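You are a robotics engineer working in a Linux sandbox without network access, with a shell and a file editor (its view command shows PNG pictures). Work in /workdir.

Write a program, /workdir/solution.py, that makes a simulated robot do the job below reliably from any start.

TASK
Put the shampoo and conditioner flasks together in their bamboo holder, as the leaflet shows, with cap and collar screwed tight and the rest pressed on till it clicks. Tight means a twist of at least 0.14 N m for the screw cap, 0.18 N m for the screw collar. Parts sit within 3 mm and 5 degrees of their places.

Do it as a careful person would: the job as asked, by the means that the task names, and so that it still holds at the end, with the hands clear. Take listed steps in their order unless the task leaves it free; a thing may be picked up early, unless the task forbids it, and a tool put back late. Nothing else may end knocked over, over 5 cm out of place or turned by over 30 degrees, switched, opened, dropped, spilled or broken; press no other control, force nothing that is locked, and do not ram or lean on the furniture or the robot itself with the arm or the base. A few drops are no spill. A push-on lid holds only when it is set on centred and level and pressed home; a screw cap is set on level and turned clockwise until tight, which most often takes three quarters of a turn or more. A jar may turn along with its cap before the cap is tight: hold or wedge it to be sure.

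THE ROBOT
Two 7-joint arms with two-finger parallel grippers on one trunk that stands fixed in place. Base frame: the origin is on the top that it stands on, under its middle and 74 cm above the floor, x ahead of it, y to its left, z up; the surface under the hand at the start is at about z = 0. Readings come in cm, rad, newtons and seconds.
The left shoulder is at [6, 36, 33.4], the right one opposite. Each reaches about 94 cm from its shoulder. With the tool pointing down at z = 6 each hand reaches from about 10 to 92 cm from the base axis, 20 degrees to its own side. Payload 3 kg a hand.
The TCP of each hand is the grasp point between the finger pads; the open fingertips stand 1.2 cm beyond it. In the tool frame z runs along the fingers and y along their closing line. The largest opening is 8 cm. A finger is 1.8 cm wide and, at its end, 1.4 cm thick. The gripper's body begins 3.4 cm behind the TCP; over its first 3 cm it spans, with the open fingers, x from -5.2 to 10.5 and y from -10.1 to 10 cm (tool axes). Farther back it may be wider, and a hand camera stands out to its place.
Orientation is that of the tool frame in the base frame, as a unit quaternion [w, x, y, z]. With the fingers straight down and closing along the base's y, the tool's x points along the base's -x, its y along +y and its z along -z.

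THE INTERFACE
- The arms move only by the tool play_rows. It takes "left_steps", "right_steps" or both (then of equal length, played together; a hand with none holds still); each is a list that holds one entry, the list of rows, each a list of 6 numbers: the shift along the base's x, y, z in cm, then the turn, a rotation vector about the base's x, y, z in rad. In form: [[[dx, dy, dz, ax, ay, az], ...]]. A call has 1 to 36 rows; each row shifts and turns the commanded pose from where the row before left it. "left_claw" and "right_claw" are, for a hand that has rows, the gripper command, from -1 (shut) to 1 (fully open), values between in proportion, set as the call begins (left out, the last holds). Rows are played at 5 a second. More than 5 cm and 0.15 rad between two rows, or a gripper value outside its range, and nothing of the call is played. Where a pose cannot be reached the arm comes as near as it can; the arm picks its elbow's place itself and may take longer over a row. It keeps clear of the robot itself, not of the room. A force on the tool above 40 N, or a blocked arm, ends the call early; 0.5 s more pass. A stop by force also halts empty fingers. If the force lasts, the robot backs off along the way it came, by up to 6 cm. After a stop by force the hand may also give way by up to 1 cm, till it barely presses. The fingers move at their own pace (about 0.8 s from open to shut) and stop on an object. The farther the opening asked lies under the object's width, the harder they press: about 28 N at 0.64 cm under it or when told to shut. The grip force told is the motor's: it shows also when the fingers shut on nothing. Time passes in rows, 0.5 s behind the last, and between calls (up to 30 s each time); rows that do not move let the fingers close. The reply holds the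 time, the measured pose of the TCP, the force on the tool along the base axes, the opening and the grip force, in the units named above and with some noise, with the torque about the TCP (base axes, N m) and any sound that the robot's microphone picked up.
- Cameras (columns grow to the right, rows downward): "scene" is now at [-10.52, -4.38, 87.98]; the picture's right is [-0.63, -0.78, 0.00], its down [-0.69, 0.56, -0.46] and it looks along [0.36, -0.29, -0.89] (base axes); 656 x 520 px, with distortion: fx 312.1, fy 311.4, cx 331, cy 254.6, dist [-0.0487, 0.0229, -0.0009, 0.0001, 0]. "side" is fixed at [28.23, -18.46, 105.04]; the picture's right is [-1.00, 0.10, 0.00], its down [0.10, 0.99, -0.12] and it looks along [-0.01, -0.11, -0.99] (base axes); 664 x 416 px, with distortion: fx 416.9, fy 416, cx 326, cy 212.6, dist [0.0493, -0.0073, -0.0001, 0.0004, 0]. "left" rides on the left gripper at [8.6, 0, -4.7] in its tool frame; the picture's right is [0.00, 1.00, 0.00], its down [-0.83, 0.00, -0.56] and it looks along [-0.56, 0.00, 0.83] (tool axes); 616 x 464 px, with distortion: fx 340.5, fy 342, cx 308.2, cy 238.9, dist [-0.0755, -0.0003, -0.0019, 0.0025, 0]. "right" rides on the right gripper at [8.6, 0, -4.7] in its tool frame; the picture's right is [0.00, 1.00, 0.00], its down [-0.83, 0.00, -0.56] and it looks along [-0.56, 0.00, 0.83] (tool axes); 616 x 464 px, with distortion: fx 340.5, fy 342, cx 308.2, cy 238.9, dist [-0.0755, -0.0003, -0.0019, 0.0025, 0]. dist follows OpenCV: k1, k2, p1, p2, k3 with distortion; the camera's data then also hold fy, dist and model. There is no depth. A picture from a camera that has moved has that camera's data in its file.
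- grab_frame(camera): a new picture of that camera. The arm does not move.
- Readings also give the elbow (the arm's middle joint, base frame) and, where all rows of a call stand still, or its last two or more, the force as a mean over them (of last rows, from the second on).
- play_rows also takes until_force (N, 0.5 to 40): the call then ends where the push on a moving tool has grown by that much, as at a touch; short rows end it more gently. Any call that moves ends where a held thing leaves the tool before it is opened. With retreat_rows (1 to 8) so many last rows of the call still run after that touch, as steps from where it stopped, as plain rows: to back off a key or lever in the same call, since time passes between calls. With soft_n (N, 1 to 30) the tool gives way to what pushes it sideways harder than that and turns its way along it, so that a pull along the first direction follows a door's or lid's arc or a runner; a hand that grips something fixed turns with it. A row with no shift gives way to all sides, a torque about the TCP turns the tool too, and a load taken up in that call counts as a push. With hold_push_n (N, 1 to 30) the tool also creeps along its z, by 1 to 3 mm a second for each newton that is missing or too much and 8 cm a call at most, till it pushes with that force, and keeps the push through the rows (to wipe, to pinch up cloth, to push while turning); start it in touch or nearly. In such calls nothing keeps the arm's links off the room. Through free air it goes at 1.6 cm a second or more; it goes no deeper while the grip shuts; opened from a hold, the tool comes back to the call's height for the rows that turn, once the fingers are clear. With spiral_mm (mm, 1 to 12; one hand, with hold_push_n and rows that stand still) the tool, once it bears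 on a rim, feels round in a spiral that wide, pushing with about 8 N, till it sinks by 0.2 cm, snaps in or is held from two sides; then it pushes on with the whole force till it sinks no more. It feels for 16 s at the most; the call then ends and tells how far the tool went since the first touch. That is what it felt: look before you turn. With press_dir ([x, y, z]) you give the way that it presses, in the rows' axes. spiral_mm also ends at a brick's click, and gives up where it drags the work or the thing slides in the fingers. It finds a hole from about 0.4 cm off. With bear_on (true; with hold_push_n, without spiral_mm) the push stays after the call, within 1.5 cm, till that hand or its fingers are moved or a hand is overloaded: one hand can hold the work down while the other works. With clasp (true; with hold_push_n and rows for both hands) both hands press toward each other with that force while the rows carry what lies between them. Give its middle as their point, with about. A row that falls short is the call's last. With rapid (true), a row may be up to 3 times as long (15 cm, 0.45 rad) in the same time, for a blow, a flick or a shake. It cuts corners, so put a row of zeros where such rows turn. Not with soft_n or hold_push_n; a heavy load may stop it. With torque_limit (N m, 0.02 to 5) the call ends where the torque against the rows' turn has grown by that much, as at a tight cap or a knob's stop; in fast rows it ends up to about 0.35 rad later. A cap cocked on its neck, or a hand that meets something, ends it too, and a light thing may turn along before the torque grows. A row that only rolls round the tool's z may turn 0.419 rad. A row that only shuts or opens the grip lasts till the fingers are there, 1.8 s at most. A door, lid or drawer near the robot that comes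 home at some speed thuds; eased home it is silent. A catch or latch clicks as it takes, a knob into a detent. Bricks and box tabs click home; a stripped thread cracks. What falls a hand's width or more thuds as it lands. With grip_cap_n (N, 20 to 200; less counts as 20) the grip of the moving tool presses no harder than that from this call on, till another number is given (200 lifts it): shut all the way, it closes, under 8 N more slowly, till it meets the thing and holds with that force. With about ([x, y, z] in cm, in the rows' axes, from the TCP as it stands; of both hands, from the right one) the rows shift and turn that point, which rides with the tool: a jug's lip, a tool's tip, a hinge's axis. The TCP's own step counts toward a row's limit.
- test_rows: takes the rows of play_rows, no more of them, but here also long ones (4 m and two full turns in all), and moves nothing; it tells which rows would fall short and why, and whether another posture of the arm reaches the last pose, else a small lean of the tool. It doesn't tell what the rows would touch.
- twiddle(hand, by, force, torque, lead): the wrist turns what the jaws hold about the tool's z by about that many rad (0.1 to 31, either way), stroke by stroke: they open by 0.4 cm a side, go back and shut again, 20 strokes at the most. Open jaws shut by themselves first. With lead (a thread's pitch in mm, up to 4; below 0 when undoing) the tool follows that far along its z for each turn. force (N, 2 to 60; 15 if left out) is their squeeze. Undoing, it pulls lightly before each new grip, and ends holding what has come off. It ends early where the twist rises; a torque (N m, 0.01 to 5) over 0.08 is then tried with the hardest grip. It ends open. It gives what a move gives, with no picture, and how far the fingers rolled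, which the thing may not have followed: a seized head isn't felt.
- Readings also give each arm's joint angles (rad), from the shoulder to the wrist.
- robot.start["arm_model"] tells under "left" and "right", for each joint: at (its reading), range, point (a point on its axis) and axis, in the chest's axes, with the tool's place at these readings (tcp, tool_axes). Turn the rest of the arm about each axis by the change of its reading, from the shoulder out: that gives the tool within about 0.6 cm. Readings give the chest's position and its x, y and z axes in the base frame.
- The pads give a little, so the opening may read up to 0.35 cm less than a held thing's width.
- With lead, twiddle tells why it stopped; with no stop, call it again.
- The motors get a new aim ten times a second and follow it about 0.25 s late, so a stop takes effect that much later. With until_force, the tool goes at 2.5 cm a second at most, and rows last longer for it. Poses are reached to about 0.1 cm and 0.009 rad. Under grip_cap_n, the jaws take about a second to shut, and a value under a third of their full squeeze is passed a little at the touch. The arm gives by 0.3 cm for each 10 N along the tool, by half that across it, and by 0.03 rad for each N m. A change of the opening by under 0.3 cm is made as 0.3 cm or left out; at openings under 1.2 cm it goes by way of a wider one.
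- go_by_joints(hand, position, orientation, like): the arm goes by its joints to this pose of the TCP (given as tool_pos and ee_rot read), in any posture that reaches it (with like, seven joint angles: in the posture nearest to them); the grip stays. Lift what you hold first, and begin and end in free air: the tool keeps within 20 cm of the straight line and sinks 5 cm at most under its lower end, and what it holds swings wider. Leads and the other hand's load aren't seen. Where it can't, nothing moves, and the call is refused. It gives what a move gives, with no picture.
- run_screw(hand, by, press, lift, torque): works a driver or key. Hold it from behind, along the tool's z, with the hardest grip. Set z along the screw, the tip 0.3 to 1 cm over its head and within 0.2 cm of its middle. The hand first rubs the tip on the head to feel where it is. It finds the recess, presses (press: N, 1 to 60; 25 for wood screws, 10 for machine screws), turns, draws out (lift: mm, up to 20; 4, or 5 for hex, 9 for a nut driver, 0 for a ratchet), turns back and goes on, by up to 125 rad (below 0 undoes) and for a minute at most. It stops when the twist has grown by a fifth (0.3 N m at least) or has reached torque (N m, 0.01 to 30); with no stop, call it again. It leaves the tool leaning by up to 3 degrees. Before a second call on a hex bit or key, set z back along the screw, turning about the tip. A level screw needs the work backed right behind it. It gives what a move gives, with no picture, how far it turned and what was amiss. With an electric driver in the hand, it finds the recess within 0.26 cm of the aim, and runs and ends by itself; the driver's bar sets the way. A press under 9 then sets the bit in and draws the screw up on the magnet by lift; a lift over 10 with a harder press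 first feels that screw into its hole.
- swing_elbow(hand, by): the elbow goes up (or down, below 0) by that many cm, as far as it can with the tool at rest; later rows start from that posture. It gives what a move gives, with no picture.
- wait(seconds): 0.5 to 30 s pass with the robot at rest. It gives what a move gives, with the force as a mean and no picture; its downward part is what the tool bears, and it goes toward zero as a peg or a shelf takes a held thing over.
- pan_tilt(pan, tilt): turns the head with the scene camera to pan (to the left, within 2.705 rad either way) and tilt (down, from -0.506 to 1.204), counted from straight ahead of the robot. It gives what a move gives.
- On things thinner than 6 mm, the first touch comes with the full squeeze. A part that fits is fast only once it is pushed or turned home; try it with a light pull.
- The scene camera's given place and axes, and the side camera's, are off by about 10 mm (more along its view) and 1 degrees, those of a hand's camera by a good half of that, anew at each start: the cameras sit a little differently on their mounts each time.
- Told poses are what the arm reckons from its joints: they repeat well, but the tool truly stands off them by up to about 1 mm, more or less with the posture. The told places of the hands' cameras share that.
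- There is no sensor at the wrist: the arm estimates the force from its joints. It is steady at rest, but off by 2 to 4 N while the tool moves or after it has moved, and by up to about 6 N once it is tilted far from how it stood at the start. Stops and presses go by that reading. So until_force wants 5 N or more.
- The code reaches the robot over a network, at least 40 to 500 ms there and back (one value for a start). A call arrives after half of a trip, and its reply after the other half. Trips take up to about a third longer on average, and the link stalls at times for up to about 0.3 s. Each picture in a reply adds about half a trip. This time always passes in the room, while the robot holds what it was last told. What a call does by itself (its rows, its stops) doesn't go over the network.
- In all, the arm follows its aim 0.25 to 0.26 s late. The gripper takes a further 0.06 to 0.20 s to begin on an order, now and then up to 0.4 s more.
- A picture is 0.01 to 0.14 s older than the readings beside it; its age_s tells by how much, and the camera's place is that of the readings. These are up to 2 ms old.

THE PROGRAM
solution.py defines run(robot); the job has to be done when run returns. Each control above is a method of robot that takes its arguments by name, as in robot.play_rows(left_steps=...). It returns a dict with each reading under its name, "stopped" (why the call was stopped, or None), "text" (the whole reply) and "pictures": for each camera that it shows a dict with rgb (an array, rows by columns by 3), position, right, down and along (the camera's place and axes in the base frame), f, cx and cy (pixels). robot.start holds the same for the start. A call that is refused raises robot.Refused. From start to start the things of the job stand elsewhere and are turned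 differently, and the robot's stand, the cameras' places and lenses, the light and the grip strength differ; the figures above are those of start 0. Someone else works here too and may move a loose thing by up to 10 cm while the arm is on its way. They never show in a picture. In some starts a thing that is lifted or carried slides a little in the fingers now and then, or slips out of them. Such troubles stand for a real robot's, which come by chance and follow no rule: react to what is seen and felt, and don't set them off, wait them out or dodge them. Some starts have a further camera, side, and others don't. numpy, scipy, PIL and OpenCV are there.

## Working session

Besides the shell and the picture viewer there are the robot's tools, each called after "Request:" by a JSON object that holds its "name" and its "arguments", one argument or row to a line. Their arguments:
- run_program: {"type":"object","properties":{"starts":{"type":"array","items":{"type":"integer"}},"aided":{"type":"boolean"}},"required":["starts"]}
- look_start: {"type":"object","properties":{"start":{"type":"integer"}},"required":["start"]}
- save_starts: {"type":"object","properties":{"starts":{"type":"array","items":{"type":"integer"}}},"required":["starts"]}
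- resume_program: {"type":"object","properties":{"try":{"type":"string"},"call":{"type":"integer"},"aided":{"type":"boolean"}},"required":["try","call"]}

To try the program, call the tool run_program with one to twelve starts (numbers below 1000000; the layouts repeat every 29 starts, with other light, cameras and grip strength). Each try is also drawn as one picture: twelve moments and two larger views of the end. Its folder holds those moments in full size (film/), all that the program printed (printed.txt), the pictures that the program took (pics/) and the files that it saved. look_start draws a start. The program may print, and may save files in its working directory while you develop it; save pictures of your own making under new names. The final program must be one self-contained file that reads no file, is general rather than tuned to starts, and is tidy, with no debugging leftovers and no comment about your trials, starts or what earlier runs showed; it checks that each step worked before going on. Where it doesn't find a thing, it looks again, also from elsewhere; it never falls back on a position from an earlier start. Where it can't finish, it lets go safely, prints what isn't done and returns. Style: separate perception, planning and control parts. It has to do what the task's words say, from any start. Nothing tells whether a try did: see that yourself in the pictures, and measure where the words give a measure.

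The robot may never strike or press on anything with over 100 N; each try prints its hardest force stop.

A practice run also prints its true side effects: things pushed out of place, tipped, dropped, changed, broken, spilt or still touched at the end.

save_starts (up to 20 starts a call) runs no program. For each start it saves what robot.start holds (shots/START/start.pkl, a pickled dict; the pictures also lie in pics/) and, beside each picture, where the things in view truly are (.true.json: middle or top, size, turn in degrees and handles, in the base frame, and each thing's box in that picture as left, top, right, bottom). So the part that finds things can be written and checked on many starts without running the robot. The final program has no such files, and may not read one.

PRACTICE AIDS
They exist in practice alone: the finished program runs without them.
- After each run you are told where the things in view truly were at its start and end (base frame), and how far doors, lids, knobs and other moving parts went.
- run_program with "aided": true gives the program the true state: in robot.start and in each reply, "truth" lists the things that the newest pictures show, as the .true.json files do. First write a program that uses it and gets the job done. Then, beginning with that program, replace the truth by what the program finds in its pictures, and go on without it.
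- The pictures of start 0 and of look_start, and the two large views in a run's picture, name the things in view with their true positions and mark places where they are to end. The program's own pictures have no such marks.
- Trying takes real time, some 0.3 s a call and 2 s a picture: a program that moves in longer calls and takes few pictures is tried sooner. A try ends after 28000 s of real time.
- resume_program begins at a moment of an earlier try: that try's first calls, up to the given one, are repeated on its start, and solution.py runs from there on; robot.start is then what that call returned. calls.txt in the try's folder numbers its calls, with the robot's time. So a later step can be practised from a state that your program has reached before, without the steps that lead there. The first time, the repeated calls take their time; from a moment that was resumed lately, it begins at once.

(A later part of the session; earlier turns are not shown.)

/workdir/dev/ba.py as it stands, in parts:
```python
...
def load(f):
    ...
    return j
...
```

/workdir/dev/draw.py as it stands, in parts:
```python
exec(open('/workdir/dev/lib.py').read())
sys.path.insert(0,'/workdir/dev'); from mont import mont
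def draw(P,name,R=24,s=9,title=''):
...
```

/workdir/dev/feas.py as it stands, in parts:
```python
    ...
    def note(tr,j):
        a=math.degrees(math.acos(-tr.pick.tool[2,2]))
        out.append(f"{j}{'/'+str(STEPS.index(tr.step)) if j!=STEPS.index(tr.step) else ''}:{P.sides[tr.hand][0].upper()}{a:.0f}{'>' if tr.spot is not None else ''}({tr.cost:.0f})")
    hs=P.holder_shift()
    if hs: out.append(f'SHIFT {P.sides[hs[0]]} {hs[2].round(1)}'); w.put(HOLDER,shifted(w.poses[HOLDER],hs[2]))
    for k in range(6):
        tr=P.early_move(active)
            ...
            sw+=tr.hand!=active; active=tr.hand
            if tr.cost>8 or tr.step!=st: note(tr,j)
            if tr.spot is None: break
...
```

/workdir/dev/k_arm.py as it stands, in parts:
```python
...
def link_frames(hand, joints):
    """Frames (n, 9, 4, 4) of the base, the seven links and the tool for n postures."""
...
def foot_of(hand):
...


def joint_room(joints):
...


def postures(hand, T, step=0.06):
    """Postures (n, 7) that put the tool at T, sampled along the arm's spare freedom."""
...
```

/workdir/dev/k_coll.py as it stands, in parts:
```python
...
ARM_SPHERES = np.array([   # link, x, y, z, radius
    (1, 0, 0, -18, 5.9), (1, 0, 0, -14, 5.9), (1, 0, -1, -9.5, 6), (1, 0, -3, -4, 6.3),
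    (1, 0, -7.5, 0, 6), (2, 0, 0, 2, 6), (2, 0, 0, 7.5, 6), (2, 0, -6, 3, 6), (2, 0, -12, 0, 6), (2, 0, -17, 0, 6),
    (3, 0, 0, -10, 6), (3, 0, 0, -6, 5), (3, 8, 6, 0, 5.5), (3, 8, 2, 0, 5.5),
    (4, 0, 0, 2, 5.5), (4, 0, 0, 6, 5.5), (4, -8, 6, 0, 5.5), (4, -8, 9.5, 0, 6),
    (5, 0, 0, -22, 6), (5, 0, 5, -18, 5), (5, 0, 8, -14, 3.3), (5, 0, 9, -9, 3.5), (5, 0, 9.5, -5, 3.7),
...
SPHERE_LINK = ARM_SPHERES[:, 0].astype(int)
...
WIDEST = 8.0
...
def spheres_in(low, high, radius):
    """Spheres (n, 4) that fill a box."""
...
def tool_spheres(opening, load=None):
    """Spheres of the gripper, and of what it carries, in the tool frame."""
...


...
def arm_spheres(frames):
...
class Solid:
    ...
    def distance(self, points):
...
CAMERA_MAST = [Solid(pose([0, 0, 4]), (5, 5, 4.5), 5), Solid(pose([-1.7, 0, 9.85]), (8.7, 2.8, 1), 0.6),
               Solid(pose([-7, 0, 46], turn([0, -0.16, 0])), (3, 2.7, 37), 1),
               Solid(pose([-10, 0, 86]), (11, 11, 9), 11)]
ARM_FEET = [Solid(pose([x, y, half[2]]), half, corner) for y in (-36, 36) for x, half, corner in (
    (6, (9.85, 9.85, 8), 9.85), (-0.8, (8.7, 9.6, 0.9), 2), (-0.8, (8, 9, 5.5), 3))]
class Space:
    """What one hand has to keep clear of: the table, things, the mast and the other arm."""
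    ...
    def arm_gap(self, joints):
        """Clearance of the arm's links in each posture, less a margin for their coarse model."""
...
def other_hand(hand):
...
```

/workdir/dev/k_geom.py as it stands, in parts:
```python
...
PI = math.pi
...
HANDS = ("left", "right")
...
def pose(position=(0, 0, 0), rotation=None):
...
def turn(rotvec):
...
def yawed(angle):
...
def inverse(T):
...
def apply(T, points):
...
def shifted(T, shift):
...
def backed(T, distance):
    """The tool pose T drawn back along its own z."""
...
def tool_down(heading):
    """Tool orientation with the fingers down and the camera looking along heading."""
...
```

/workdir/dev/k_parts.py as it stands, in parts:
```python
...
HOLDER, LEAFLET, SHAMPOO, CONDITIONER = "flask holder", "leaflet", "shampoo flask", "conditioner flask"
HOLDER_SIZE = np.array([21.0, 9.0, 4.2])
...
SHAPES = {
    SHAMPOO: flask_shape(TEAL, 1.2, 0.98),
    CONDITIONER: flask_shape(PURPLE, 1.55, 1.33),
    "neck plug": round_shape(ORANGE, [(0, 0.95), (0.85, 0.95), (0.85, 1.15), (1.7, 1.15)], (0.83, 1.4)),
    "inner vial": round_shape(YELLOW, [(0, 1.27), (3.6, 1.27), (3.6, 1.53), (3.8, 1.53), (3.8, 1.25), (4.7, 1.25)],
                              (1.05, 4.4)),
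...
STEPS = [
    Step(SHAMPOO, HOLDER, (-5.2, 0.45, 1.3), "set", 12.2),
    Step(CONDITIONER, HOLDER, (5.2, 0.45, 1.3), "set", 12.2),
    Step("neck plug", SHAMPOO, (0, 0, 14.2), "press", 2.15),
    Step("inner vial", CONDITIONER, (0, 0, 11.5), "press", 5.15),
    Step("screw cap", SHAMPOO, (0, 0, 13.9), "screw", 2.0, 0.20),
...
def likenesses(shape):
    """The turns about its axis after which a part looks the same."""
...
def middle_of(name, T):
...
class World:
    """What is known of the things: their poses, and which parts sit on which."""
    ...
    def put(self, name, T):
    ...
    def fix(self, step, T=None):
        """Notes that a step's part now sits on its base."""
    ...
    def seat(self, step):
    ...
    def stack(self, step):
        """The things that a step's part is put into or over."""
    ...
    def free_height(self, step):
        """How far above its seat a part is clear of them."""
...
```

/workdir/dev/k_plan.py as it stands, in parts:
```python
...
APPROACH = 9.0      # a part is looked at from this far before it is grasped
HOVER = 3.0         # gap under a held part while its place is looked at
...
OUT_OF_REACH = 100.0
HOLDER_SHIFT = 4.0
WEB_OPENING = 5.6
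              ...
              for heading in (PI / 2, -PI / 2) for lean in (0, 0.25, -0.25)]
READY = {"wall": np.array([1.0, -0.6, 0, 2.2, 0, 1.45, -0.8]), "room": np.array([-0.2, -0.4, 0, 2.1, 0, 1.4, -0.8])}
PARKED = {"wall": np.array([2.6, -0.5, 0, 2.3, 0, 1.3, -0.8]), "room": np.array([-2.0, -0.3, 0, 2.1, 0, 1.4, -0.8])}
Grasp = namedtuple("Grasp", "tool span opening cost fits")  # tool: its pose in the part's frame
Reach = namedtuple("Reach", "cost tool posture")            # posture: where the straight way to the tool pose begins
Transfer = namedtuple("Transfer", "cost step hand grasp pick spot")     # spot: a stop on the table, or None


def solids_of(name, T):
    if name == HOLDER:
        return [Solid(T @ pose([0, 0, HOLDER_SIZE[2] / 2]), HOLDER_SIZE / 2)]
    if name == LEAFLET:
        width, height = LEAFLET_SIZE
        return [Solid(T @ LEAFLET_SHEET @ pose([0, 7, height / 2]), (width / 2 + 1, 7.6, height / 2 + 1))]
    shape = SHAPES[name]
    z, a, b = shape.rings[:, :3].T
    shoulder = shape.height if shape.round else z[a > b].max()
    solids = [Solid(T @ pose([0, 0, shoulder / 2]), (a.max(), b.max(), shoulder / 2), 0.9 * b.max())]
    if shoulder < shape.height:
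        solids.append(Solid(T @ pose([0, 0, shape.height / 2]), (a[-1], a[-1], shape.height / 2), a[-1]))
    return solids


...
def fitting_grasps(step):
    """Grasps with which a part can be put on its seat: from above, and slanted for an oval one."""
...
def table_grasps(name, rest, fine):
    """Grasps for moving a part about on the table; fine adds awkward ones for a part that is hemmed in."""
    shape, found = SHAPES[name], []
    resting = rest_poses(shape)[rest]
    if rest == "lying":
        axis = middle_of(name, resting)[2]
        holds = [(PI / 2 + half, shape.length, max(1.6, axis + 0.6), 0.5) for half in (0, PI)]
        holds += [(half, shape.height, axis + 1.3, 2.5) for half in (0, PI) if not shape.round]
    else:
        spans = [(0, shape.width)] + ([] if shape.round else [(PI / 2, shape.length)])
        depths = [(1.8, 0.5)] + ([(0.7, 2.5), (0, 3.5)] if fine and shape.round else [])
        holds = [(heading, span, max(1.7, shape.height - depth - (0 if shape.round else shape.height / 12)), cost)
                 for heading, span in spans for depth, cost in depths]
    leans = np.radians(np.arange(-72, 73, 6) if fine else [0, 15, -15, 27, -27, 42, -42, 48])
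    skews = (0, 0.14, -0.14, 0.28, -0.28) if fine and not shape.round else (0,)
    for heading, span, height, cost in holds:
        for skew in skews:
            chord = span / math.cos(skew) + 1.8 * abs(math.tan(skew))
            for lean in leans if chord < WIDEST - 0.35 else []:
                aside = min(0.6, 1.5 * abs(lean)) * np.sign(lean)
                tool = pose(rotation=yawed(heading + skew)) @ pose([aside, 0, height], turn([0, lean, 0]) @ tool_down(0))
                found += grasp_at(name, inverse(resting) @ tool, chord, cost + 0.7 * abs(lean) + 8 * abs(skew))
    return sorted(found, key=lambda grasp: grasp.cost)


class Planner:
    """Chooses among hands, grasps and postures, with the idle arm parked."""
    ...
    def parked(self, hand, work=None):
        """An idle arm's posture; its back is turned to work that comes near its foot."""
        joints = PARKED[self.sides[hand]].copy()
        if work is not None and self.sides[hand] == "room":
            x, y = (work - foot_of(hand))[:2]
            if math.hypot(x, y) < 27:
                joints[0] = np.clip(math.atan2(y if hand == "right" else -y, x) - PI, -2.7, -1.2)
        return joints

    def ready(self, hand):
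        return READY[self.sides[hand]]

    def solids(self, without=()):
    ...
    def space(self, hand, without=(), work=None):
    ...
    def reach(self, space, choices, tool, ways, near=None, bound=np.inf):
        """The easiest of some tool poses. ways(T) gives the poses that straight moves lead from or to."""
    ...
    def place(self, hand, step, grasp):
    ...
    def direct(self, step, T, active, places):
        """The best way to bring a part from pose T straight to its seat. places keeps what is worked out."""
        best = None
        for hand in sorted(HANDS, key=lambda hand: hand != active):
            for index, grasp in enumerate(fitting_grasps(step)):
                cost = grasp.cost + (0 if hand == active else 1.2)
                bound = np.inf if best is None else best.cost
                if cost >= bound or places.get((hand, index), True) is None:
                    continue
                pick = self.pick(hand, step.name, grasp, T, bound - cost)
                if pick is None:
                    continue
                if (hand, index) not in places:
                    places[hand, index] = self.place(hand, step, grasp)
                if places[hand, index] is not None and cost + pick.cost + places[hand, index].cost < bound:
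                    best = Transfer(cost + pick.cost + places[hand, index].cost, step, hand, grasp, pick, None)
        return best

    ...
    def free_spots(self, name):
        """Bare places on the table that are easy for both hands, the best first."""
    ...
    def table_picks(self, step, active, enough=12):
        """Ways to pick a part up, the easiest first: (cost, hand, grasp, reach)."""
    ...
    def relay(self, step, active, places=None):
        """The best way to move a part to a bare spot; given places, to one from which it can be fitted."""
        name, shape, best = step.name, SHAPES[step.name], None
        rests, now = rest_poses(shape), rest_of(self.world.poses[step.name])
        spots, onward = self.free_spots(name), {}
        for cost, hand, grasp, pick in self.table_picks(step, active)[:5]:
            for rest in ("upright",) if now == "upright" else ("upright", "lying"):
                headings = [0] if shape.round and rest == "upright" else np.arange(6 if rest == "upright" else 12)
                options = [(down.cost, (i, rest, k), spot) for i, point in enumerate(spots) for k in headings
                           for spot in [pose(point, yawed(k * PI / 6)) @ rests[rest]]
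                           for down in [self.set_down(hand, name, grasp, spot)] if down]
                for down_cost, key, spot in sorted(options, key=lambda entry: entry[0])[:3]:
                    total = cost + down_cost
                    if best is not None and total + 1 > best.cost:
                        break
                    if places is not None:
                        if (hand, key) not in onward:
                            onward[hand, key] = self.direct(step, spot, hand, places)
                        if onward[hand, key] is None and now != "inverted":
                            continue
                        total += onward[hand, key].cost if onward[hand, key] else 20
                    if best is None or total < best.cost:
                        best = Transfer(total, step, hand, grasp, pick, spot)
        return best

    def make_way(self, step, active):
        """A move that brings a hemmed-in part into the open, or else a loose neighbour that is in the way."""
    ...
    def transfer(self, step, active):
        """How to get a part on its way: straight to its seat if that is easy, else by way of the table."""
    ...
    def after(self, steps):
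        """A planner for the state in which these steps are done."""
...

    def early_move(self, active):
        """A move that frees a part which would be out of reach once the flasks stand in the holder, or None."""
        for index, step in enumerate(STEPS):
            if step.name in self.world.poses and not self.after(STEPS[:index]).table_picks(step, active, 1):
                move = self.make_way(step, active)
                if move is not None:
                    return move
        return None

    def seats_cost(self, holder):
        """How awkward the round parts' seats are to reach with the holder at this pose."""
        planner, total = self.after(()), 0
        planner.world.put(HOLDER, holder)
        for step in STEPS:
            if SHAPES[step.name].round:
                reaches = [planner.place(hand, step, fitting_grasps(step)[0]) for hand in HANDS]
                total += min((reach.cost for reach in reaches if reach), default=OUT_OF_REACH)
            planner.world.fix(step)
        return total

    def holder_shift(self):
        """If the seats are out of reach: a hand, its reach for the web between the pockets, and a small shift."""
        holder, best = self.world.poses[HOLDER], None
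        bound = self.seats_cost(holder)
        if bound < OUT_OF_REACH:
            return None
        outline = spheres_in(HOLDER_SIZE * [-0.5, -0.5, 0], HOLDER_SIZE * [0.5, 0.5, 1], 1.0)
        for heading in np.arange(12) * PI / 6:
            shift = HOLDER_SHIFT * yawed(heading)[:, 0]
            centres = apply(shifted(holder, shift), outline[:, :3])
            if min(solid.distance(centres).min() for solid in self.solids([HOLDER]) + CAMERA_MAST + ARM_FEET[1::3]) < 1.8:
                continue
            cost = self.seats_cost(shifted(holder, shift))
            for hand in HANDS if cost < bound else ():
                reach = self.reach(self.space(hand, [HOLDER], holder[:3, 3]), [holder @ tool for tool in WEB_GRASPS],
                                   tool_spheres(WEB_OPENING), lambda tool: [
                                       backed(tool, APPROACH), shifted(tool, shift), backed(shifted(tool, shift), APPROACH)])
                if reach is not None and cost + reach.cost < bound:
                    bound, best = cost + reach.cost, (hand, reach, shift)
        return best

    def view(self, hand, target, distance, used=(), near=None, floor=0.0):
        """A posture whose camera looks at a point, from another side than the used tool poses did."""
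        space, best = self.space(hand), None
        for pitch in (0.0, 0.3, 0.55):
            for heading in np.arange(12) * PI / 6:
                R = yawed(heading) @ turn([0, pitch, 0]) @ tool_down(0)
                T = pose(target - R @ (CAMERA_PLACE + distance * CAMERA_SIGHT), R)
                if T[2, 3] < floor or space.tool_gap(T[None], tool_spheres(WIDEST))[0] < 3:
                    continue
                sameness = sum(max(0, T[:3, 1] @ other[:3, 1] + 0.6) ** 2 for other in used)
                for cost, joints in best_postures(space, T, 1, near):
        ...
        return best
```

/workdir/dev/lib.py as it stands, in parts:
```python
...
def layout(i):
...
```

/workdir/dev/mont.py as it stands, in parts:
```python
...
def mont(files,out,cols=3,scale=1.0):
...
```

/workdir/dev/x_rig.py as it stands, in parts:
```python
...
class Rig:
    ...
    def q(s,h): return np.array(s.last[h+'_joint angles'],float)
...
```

```bash
cd /workdir; cat dev/draw.py | head -30; cat > dev/d2.py <<'E'
exec(open('/workdir/dev/lib.py').read())
for i in map(int,sys.argv[1:]):
    w=World()
    for n,T in layout(i).items(): w.put(n,T)
    P=Planner(w); holder=w.poses[HOLDER]; print(i,'now',round(P.seats_cost(holder)),holder[:3,3],P.sides)
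    outline = spheres_in(HOLDER_SIZE * [-0.5, -0.5, 0], HOLDER_SIZE * [0.5, 0.5, 1], 1.0)
    for heading in np.arange(12)*PI/6:
        shift=4*yawed(heading)[:,0]; c=apply(shifted(holder,shift),outline[:,:3])
        g=min((round(float(min(s.distance(c).min() for s in solids_of(n,T)))-1,1),n) for n,T in w.poses.items() if n!=HOLDER)
        print('  ',round(math.degrees(heading)),g,round(P.seats_cost(shifted(holder,shift))))
E
OMP_NUM_THREADS=1 python3 dev/d2.py 2 11; python3 dev/draw.py 2:0 11:0 28:0
```

```text
exec(open('/workdir/dev/lib.py').read())
sys.path.insert(0,'/workdir/dev'); from mont import mont
def draw(P,name,R=24,s=9,title=''):
    c=middle_of(name,P.world.poses[name]); X,Y=np.meshgrid(c[0]+np.arange(R,-R,-1/s),c[1]+np.arange(R,-R,-1/s),indexing='ij')
    im=np.full(X.shape+(3,),255,np.uint8); sp=P.space('left',[name])
    for z in (0.5,2,4,6,9.5,14,20):
        pts=np.stack([X,Y,0*X+z],-1)
        im[np.min([so.distance(pts) for so in sp.solids],0)<0]=220-z*9
    pts=np.stack([X,Y,0*X+c[2]],-1); im[np.min([so.distance(pts) for so in solids_of(name,P.world.poses[name])],0)<0]=(0,0,255)
    t=apply(P.world.poses[name],[0,0,SHAPES[name].height]); cv2.circle(im,(int((c[1]+R-t[1])*s),int((c[0]+R-t[0])*s)),4,(255,0,0),-1)
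    cv2.putText(im,title,(4,20),0,.6,(0,120,0),2); cv2.rectangle(im,(0,0),im.shape[:2],0); return im
if __name__=='__main__':
  ims=[]
  for arg in sys.argv[1:]:
    i,k=map(int,arg.split(':')); w=World()
    for n,T in layout(i).items(): w.put(n,T)
    P=Planner(w); st=STEPS[k]; early=P.relay(st,w.poses[st.name],'left',{}) if k>1 and 0 else [h[0] for h in HANDS if any(P.pick(h,st.name,g,w.poses[st.name]) for g in grasps_of(st))]
    for s_ in STEPS[:k]: w.put(s_.name,w.seat(s_)); w.bases[s_.name]=s_.base
    ims.append(draw(P,st.name,title=f'{arg} {st.name} early={early}'))
  mont(ims,'/tmp/m1.png',4,1)
2 now 301 [30.  40.1  0. ] {'right': 'wall', 'left': 'room'}
   0 (3.3, 'short flask top') 308
   30 (4.8, 'oval compartment') 308
   60 (4.4, 'oval compartment') 500
   90 (5.0, 'oval compartment') 500
   120 (6.6, 'oval compartment') 500
   150 (8.6, 'oval compartment') 500
   180 (7.9, 'tall flask top') 305
   210 (6.1, 'tall flask top') 301
   240 (4.0, 'tall flask top') 300
   270 (2.2, 'tall flask top') 300
   300 (2.0, 'tall flask top') 300
   330 (2.7, 'short flask top') 301
11 now 402 [ 24.8 -40.7   0. ] {'left': 'wall', 'right': 'room'}
   0 (2.2, 'nozzle insert') 201
   30 (2.7, 'tall flask top') 201
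   60 (2.6, 'tall flask top') 201
   90 (4.1, 'tall flask top') 201
   120 (6.1, 'tall flask top') 204
   150 (8.0, 'tall flask top') 500
   180 (8.2, 'nozzle insert') 500
   210 (6.4, 'nozzle insert') 500
   240 (4.4, 'nozzle insert') 500
   270 (2.5, 'nozzle insert') 500
   300 (1.4, 'nozzle insert') 500
   330 (1.3, 'nozzle insert') 401Traceback (most recent call last):
  File "/workdir/dev/draw.py", line 17, in <module>
    P=Planner(w); st=STEPS[k]; early=P.relay(st,w.poses[st.name],'left',{}) if k>1 and 0 else [h[0] for h in HANDS if any(P.pick(h,st.name,g,w.poses[st.name]) for g in grasps_of(st))]
                                                                                                                                                                        ^^^^^^^^^
NameError: name 'grasps_of' is not defined. Did you mean: 'grasp_at'?
```

```bash
cd /workdir; cat > dev/d2.py <<'E'
exec(open('/workdir/dev/lib.py').read())
np.set_printoptions(precision=2,suppress=True,linewidth=160)
for i,hd in ((2,270),(11,70)):
    w=World()
    for n,T in layout(i).items(): w.put(n,T)
    P=Planner(w); w.put(HOLDER,shifted(w.poses[HOLDER],4*yawed(math.radians(hd))[:,0])); hand=[h for h in HANDS if P.sides[h]=='wall'][0]
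    for st in STEPS[:7]:
        if SHAPES[st.name].round:
            g=fitting_grasps(st)[0]; seat=w.seat(st); rise=w.free_height(st)+HOVER
            sp=P.space(hand,[st.name]+w.stack(st),seat[:3,3]); info=[]
            for like in likenesses(SHAPES[st.name])[::4]:
                T=seat@like@g.tool; q=postures(hand,T); q=q[joint_room(q)>0.09]; qh=postures(hand,backed(T,9))
                info.append((len(q),len(qh),round(float(sp.arm_gap(q).max()),1) if len(q) else None))
            print(i,st.name,seat[:3,3],round(np.linalg.norm((seat[:3,3]-foot_of(hand))[:2]),1),round(rise,1),P.place(hand,st,g) is not None,info)
        w.fix(st)
E
OMP_NUM_THREADS=1 python3 dev/d2.py
```

```text
2 neck plug [34.12 32.89 15.5 ] 74.4 3.9 True [(27, 33, 7.7), (29, 29, 8.0), (15, 21, 5.9), (19, 21, 5.4), (27, 33, 7.8), (31, 29, 7.0)]
2 inner vial [25.39 38.55 12.8 ] 77.0 6.6 False [(24, 26, -0.1), (21, 25, -0.5), (16, 21, -0.2), (12, 19, -3.1), (24, 26, -0.1), (21, 31, -0.4)]
2 screw cap [34.12 32.89 15.2 ] 74.4 5.0 True [(27, 33, 7.7), (29, 27, 8.0), (15, 21, 6.0), (19, 25, 5.5), (27, 33, 7.8), (31, 29, 7.2)]
2 nozzle insert [25.39 38.55 16.9 ] 77.0 3.6 False [(24, 28, -0.6), (21, 27, -1.0), (16, 23, -0.7), (12, 15, -3.7), (24, 30, -0.6), (21, 27, -0.9)]
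2 screw collar [25.39 38.55 15.2 ] 77.0 6.7 False [(24, 25, 0.4), (25, 27, 0.7), (16, 21, 0.4), (12, 17, -3.0), (24, 26, 0.5), (21, 27, 0.2)]
11 neck plug [ 22.35 -40.5   15.5 ] 78.2 3.9 False [(8, 10, -9.5), (20, 23, -3.3), (20, 24, -2.9), (20, 24, -3.2), (20, 23, -2.9), (20, 26, -3.1)]
11 inner vial [ 29.31 -32.78  12.8 ] 72.6 6.6 True [(13, 17, -0.1), (25, 33, 5.9), (31, 33, 5.9), (31, 33, 6.3), (31, 33, 6.0), (31, 33, 6.1)]
11 screw cap [ 22.35 -40.5   15.2 ] 78.2 5.0 False [(8, 10, -9.4), (20, 23, -3.2), (20, 23, -2.8), (20, 24, -3.2), (20, 27, -2.8), (20, 22, -3.1)]
11 nozzle insert [ 29.31 -32.78  16.9 ] 72.6 3.6 True [(13, 17, -0.6), (25, 35, 5.8), (31, 33, 5.6), (31, 33, 6.0), (31, 33, 5.7), (31, 33, 6.0)]
11 screw collar [ 29.31 -32.78  15.2 ] 72.6 6.7 True [(13, 17, 0.5), (25, 33, 6.2), (31, 33, 6.3), (31, 33, 6.4), (31, 33, 6.3), (31, 33, 6.1)]
```

```bash
cd /workdir; cat > dev/d3.py <<'E'
exec(open('/workdir/dev/lib.py').read())
sys.path.insert(0,'/workdir/dev'); from mont import mont
ims=[]
for n in (2,11):
    s=pickle.load(open(f'shots/{n}/start.pkl','rb')); p=s['pictures']['scene']
    C=pose(p['position'],np.c_[p['right'],p['down'],p['along']]); K=np.array([[p['f'],0,p['cx']],[0,p['fy'],p['cy']],[0,0,1]])
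    im=np.ascontiguousarray(p['rgb'][...,::-1]).copy()
    for h in HANDS:
        A=arm_spheres(link_frames(h,s[h+'_joint angles']))[0]; X=apply(inverse(C),A)
        uv=cv2.projectPoints(X,np.zeros(3),np.zeros(3),K,np.array(p['dist']))[0][:,0]
        for u,x,r,l in zip(uv,X,ARM_SPHERES[:,4],SPHERE_LINK):
            if x[2]>8 and abs(u).max()<2000: cv2.circle(im,tuple(u.astype(int).tolist()),int(p['f']*r/x[2]),(0,0,255) if l==5 else (0,255,0),1)
    ims.append(im)
mont(ims,'/tmp/m.png',2,1)
E
python3 dev/d3.py
```

```text
(no output)
```

View /tmp/m.png

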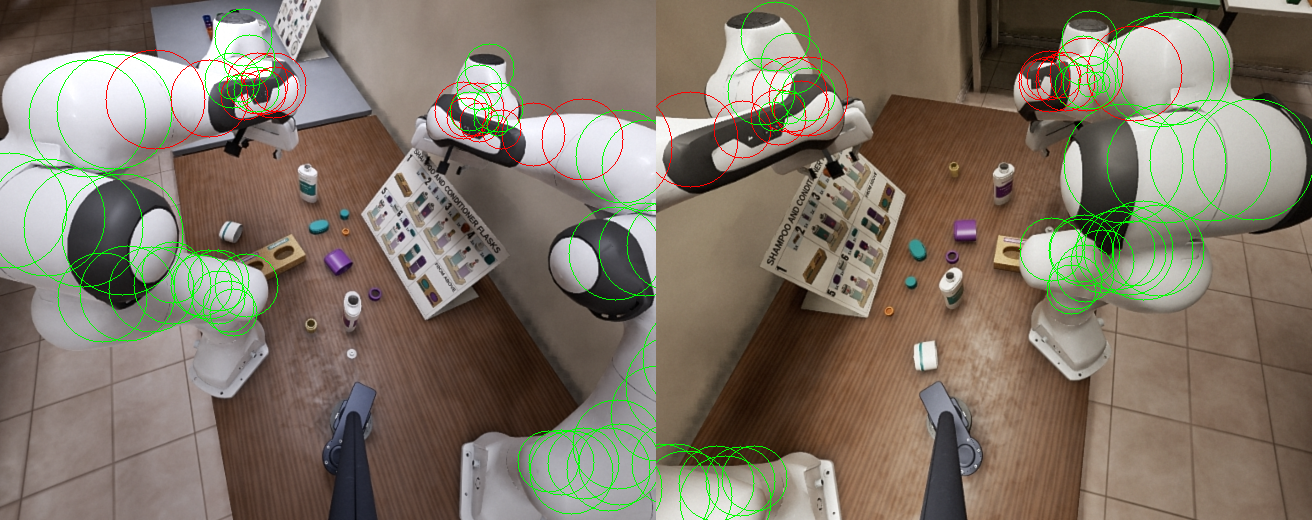

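```bash
cd /workdir; cat > dev/d2.py <<'E'
exec(open('/workdir/dev/lib.py').read())
np.set_printoptions(precision=1,suppress=True,linewidth=160)
for i,hd,k in ((2,270,3),(2,300,3),(11,70,2),(11,30,2),(11,0,2)):
    w=World()
    for n,T in layout(i).items(): w.put(n,T)
    P=Planner(w); w.put(HOLDER,shifted(w.poses[HOLDER],4*yawed(math.radians(hd))[:,0])); hand=[h for h in HANDS if P.sides[h]=='wall'][0]
    for st in STEPS[:k]: w.fix(st)
    st=STEPS[k]; g=fitting_grasps(st)[0]; seat=w.seat(st); print(i,hd,seat[:3,3],P.parked(other_hand(hand),seat[:3,3]))
    q=np.vstack([postures(hand,backed(seat@like@g.tool,4)) for like in likenesses(SHAPES[st.name])[::4]]); q=q[joint_room(q)>.09]
    for q2 in (-.3,0.0,.3):
        print('  ',q2,np.array([Space(hand,[],np.array([q1,q2,0,1.7,0,1.4,-.8])).arm_gap(q).max() for q1 in (-2.7,-2.4,-2.1,-1.8,-1.5,-1.2,-.9)]))
E
OMP_NUM_THREADS=1 python3 dev/d2.py
```

```text
2 270 [25.4 38.6 12.8] [-2.7 -0.3  0.   2.1  0.   1.4 -0.8]
   -0.3 [-1.5 -1.3 -0.8 -1.1 -1.1 -1.2 -1.1]
   0.0 [ 2.1  1.8  0.9 -0.1 -0.8 -1.2 -1.1]
   0.3 [ 4.4  2.7  1.1  0.2 -0.7 -1.2 -1.1]
2 300 [27.4 39.1 12.8] [-2.7 -0.3  0.   2.1  0.   1.4 -0.8]
   -0.3 [-0.6 -0.3  0.1 -0.3 -0.2 -0.6 -0.3]
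   0.0 [ 3.   2.4  1.5  0.8 -0.2 -0.6 -0.3]
   0.3 [ 5.   4.1  2.7  1.1 -0.2 -0.6 -0.3]
11 70 [ 22.4 -40.5  15.5] [-2.7 -0.3  0.   2.1  0.   1.4 -0.8]
   -0.3 [-4.9 -4.7 -4.2 -4.5 -4.5 -4.2 -3.5]
   0.0 [-1.3 -1.7 -2.6 -3.3 -3.9 -4.2 -4.1]
   0.3 [ 0.9 -0.6 -2.  -2.4 -2.8 -3.7 -4.3]
11 30 [ 24.5 -42.3  15.5] [-2.7 -0.3  0.   2.1  0.   1.4 -0.8]Traceback (most recent call last):
  File "/workdir/dev/d2.py", line 11, in <module>
    print('  ',q2,np.array([Space(hand,[],np.array([q1,q2,0,1.7,0,1.4,-.8])).arm_gap(q).max() for q1 in (-2.7,-2.4,-2.1,-1.8,-1.5,-1.2,-.9)]))
                            ~~~~~~~~~~~~~~~~~~~~~~~~~~~~~~~~~~~~~~~~~~~~~~~~~~~~~~~~^^^
  File "k_coll.py", line 112, in arm_gap
  File "k_coll.py", line 98, in gap
    return umr_minimum(a, axis, None, out, keepdims, initial, where)
ValueError: zero-size array to reduction operation minimum which has no identity
```

```bash
cd /workdir; python3 - <<'E'
p='dev/k_plan.py'; s=open(p).read()
a=s.index('        """An idle arm'); b=s.index('    def ready(')
s=s[:a]+'''        """An idle arm's posture; it turns its back on work that comes near its foot, and leans away."""
        x, y = (np.inf, 0) if work is None else (work - foot_of(hand))[:2]
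        if self.sides[hand] == "wall" or math.hypot(x, y) > 27:
            return PARKED[self.sides[hand]]
        away = math.atan2(y if hand == "right" else -y, x) - PI
        return np.array([min((-2.7, -2.1, -1.5), key=lambda q: abs(q - away)), 0.5, 0, 1.5, 0, 1.2, -0.8])

'''+s[b:]
open(p,'w').write(s)
p='dev/draw.py'; s=open(p).read()
a=s.index("early=P.relay"); b=s.index("\n",a)
s=s[:a]+"early=''"+s[b:]
open(p,'w').write(s)
E
cat > /tmp/t.py <<'E'
exec(open('/workdir/dev/lib.py').read())
print(link_frames('right',[-2.7,.5,0,1.5,0,1.2,-.8])[0,[4,5,7,8],:3,3].round(0))
E
python3 /tmp/t.py; export OMP_NUM_THREADS=1; python3 dev/feas.py 2 & python3 dev/feas.py 11; wait; python3 dev/draw.py 28:0 2:0 11:0
```

```text
[[-14. -46.  57.]
 [-49. -62.  49.]
 [-57. -66.  48.]
 [-56. -65.  28.]]
2 26s sw3 rel1 SHIFT wall [ 2.  -3.5  0. ]
11 57s sw5 rel2 11:2NONE 11:4NONE
```

View /tmp/m1.png

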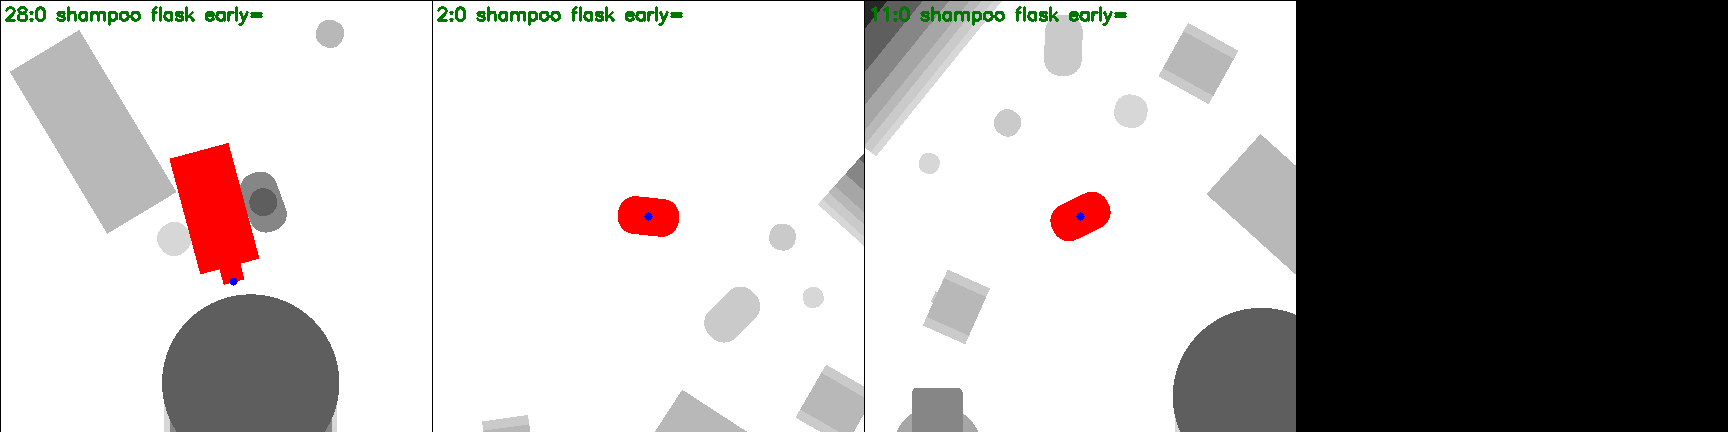

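```bash
cd /workdir; python3 - <<'E'
p='dev/k_plan.py'; s=open(p).read()
old=s[s.index('    if rest == "lying":\n        axis'):s.index('    leans = np.radians(np.arange(-72')]
new='''    if rest == "lying":
        axis = middle_of(name, resting)[2]
        offsets = (0, 2.5, -2.5) if shape.height > WIDEST else (0,)
        holds = [(PI / 2 + half, shape.length, offset, max(1.6, axis + 0.6), 0.5 + abs(offset) / 3)
                 for half in (0, PI) for offset in offsets]
        holds += [(half, shape.height, 0, axis + 1.3, 2.5) for half in (0, PI) if not shape.round]
    else:
        spans = [(0, shape.width)] + ([] if shape.round else [(PI / 2, shape.length)])
        depths = [(1.8, 0.5)] + ([(0.7, 2.5), (0, 3.5)] if fine and shape.round else [])
        holds = [(heading, span, 0, max(1.7, shape.height - depth - (0 if shape.round else shape.height / 12)), cost)
                 for heading, span in spans for depth, cost in depths]
'''
s=s.replace(old,new).replace("for heading, span, height, cost in holds:","for heading, span, offset, height, cost in holds:").replace("aside = min(0.6,","aside = offset + min(0.6,")
open(p,'w').write(s)
E
cat > dev/d2.py <<'E'
exec(open('/workdir/dev/lib.py').read())
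np.set_printoptions(precision=1,suppress=True,linewidth=160)
for i,hd,k in ((11,60,2),(11,90,2),(11,60,4),(11,90,4)):
    w=World()
    for n,T in layout(i).items(): w.put(n,T)
    P=Planner(w); w.put(HOLDER,shifted(w.poses[HOLDER],4*yawed(math.radians(hd))[:,0])); hand=[h for h in HANDS if P.sides[h]=='wall'][0]
    for st in STEPS[:k]: w.fix(st)
    st=STEPS[k]; g=fitting_grasps(st)[0]; seat=w.seat(st); print(i,hd,seat[:3,3],P.place(hand,st,g) is not None)
    sp=P.space(hand,[st.name]+w.stack(st),seat[:3,3])
    for d in (0,4,9):
        q=np.vstack([postures(hand,backed(seat@like@g.tool,d),.02) for like in likenesses(SHAPES[st.name])[::4]]); q=q[joint_room(q)>.09]
        gp=sp.arm_gap(q); j=gp.argmax(); A=arm_spheres(link_frames(hand,q[j]))[0]; D=np.linalg.norm(A[:,None]-sp.other[:,:3],axis=-1)-ARM_SPHERES[:,4:5]-sp.other[:,3]; a,b=np.unravel_index(D.argmin(),D.shape)
        print('  ',d,gp.max().round(1),(gp>.3).mean().round(2),q[j],ARM_SPHERES[a],ARM_SPHERES[b],D.min().round(1))
E
export OMP_NUM_THREADS=1; python3 dev/feas.py 28 & python3 dev/d2.py; wait
```

```text
11 60 [ 23.  -40.8  15.5] False
   0 -0.3 0.0 [ 0.8  1.4  1.4  0.9 -1.4  1.6  0.4] [5.  0.  7.5 0.  5.8] [2. 0. 0. 2. 6.] 1.0
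   4 1.5 0.11 [-2.3 -1.3 -1.8  0.8 -1.3  1.6 -1.7] [5.  0.  7.5 0.  5.8] [2. 0. 0. 2. 6.] 2.8
   9 2.3 0.12 [-2.1 -1.1 -2.3  0.7 -0.7  1.5 -1.8] [5.  0.  7.5 0.  5.8] [ 2.  0. -6.  3.  6.] 3.9
11 90 [ 21.  -40.3  15.5] False
   0 -0.7 0.0 [-2.3 -1.4 -1.7  1.  -1.4  1.6 -0.5] [5.  0.  7.5 0.  5.8] [2. 0. 0. 2. 6.] 0.6
   4 0.1 0.0 [-2.3 -1.2 -2.   0.9 -1.1  1.5 -1.6] [7.  0.  0.  7.  4.8] [2.  0.  0.  7.5 6. ] 1.4
   9 0.3 0.0 [ 0.9  1.6  2.1  0.8 -2.   1.9 -1.7] [7.  0.  0.  7.  4.8] [2.  0.  0.  7.5 6. ] 3.1
11 60 [ 23.  -40.8  15.2] False
   0 -0.4 0.0 [ 0.8  1.5  1.5  0.9 -1.5  1.6 -0.6] [5.  0.  7.5 0.  5.8] [2. 0. 0. 2. 6.] 0.9
   4 1.2 0.09 [ 0.9  1.6  1.8  0.8 -1.7  1.8 -0.6] [5.  0.  7.5 0.  5.8] [2. 0. 0. 2. 6.] 2.6
   9 2.3 0.1 [-2.2 -1.2 -1.9  0.7 -1.1  1.6 -1.7] [5.  0.  7.5 0.  5.8] [ 2.  0. -6.  3.  6.] 4.3
11 90 [ 21.  -40.3  15.2] False
   0 -0.9 0.0 [ 0.8  1.6  1.8  1.  -1.7  1.7 -0.5] [5.  0.  7.5 0.  5.8] [2. 0. 0. 2. 6.] 0.4
   4 0.0 0.0 [-2.2 -1.1 -2.2  1.  -0.8  1.4 -1.7] [7.  0.  0.  7.  4.8] [2.  0.  0.  7.5 6. ] 1.3
   9 0.3 0.0 [-2.  -0.9 -2.8  0.9 -0.3  1.4 -1.9] [5.  0.  7.5 0.  5.8] [  2.   0. -12.   0.   6.] 2.1
28 30s sw3 rel3 E/1:W15>(1) 28:0NONE
```

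```bash
cd /workdir; cat > dev/d2.py <<'E'
exec(open('/workdir/dev/lib.py').read())
np.set_printoptions(precision=1,suppress=True,linewidth=160)
w=World()
for n,T in layout(28).items(): w.put(n,T)
print(w.poses[SHAMPOO])
P=Planner(w); tr=P.early_move('left'); w.put(tr.step.name,tr.spot); st=STEPS[0]
picks=P.table_picks(st,'left'); print([(round(float(c),1),h,g.tool[:3,3],round(math.degrees(math.acos(-p.tool[2,2])))) for c,h,g,p in picks])
print(P.free_spots(SHAMPOO)); r=P.relay(st,'left'); print(r and r.spot); print([(h,round(math.degrees(math.acos(-g.tool[2,2]))),g.span) for h in HANDS for g in fitting_grasps(st) if P.place(h,st,g)])
print(P.transfer(st,'left'))
E
OMP_NUM_THREADS=1 python3 dev/d2.py
```

```text
[[  0.3   0.   -1.   31.8]
 [ -1.    0.   -0.3 -30.2]
 [  0.    1.    0.    1.9]
 [  0.    0.    0.    1. ]]
[]
[array([24., 22.,  0.]), array([ 10., -14.,   0.]), array([18., 18.,  0.]), array([10., 16.,  0.])]
None
[('left', 0, np.float64(4.2)), ('left', 0, np.float64(6.8)), ('left', 20, np.float64(4.2)), ('left', 20, np.float64(4.2)), ('left', 35, np.float64(4.2)), ('left', 35, np.float64(4.2)), ('left', 48, np.float64(4.2)), ('left', 48, np.float64(4.2)), ('left', 20, np.float64(6.8)), ('left', 20, np.float64(6.8)), ('left', 35, np.float64(6.8)), ('left', 35, np.float64(6.8)), ('left', 48, np.float64(6.8)), ('left', 48, np.float64(6.8)), ('right', 0, np.float64(4.2)), ('right', 0, np.float64(6.8)), ('right', 20, np.float64(4.2)), ('right', 20, np.float64(4.2)), ('right', 35, np.float64(4.2)), ('right', 35, np.float64(4.2)), ('right', 48, np.float64(4.2)), ('right', 48, np.float64(4.2)), ('right', 20, np.float64(6.8)), ('right', 20, np.float64(6.8)), ('right', 35, np.float64(6.8)), ('right', 35, np.float64(6.8)), ('right', 48, np.float64(6.8)), ('right', 48,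 np.float64(6.8)), ('right', 65, np.float64(6.8)), ('right', 65, np.float64(6.8)), ('right', 88, np.float64(6.8))]
None
```

```bash
cd /workdir; python3 - <<'E'
p='dev/k_plan.py'; s=open(p).read()
a=s.index('    def early_move('); b=s.index('    def view(self')
s=s[:a]+'''    def early_move(self, active):
        """A move that is needed before the flasks go in, lest a seat or a part be out of reach later; or None."""
        if self.seats_cost() >= OUT_OF_REACH:
            return self.holder_shift()
        for index, step in enumerate(STEPS):
            if step.name in self.world.poses and not self.after(STEPS[:index]).table_picks(step, active, 1):
                move = self.make_way(step, active) or self.holder_shift(step)
                if move is not None:
                    return move
        return None

    def seats_cost(self):
        """How awkward the round parts' seats are to reach."""
        planner, total = self.after(()), 0
        for step in STEPS:
            if SHAPES[step.name].round:
                reaches = [planner.place(hand, step, fitting_grasps(step)[0]) for hand in HANDS]
                total += min((reach.cost for reach in reaches if reach), default=OUT_OF_REACH)
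            planner.world.fix(step)
        return total

    def holder_shift(self, hemmed=None):
        """The least shift of the empty holder that leaves all seats, and a hemmed-in part, in reach."""
        holder, best = self.world.poses[HOLDER], None
        outline = spheres_in(HOLDER_SIZE * [-0.5, -0.5, 0], HOLDER_SIZE * [0.5, 0.5, 1], 1.0)[:, :3]
        for distance in HOLDER_SHIFTS:
            for heading in np.arange(12) * PI / 6:
                shift = distance * yawed(heading)[:, 0]
                trial, ends = self.after(()), [apply(T, outline) for T in (holder, shifted(holder, shift))]
                trial.world.put(HOLDER, shifted(holder, shift))
                gaps = np.array([[solid.distance(ends[0] + share * shift).min() for share in (0, 0.5, 1)]
                                 for solid in self.solids([HOLDER]) + CAMERA_MAST + ARM_FEET[1::3]])
                if (gaps[:, 1:] < np.minimum(gaps[:, :1], 1.8)).any() or (hemmed and not trial.table_picks(hemmed, None, 1)):
                    continue
                cost = trial.seats_cost()
                for hand in HANDS:
                    for grasp in WEB_GRASPS if cost < (OUT_OF_REACH if best is None else best.cost) else ():
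                        pick = self.reach(
                            self.space(hand, [HOLDER], holder[:3, 3]), [holder @ grasp.tool], tool_spheres(grasp.opening),
                            lambda tool: [backed(tool, APPROACH), backed(shifted(tool, shift), APPROACH), shifted(tool, shift)])
                        if pick is not None and (best is None or cost + pick.cost + grasp.cost < best.cost):
                            best = Transfer(cost + pick.cost + grasp.cost, HOLDER, hand, grasp, pick, shifted(holder, shift))
            if best is not None:
                return best
        return None

'''+s[b:]
s=s.replace("trial, ends = self.after(()), [apply(T, outline) for T in (holder, shifted(holder, shift))]","trial = self.after(())").replace("solid.distance(ends[0] + share * shift)","solid.distance(apply(holder, outline) + share * shift)")
s=s.replace('"cost step hand grasp pick spot"','"cost name hand grasp pick spot"').replace("cost, step, hand, grasp, pick, None)","cost, step.name, hand, grasp, pick, None)").replace("Transfer(total, step, hand","Transfer(total, name, hand")
a=s.index('HOLDER_SHIFT = 4.0'); b=s.index('READY = {')
s=s[:a]+'HOLDER_SHIFTS = (4.0, 7.0)\n'+s[b:]
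s=s.replace('''

def solids_of(''','''
WEB_GRASPS = [Grasp(pose([0, 0.45, 3.4], yawed(heading) @ turn([0, lean, 0]) @ tool_down(0)), 4.2, 5.6, abs(lean), False)
              for heading in (PI / 2, -PI / 2) for lean in (0, 0.25, -0.25)]    # a finger in each pocket of the holder


def solids_of(''',1)
open(p,'w').write(s)
p='dev/feas.py'; s=open(p).read()
a=s.index("        out.append(f\"{j}{'/'"); b=s.index("    for k in range(6)")
s=s[:a]+'''        out.append(f"{j}/{tr.name.split()[-1] if tr.name[-5:]!='flask' else tr.name[:4]}:{P.sides[tr.hand][0].upper()}{a:.0f}{'>' if tr.spot is not None else ''}({tr.cost:.0f})"+(str((tr.spot-w.poses[HOLDER])[:2,3].round(1)) if tr.name==HOLDER else ''))
'''+s[b:]
s=s.replace("tr.step.name","tr.name").replace("tr.step!=st","tr.name!=st.name")
open(p,'w').write(s)
E
export OMP_NUM_THREADS=1; python3 dev/feas.py 28 2 & python3 dev/feas.py 11; wait
```

```text
11 59s sw5 rel2 11:2NONE 11:4NONE
28 68s sw4 rel8 E/cond:W15>(1) E/holder:W0>(1)[0. 4.]
2 24s sw3 rel2 E/holder:W0>(4)[ 2.  -3.5]
```

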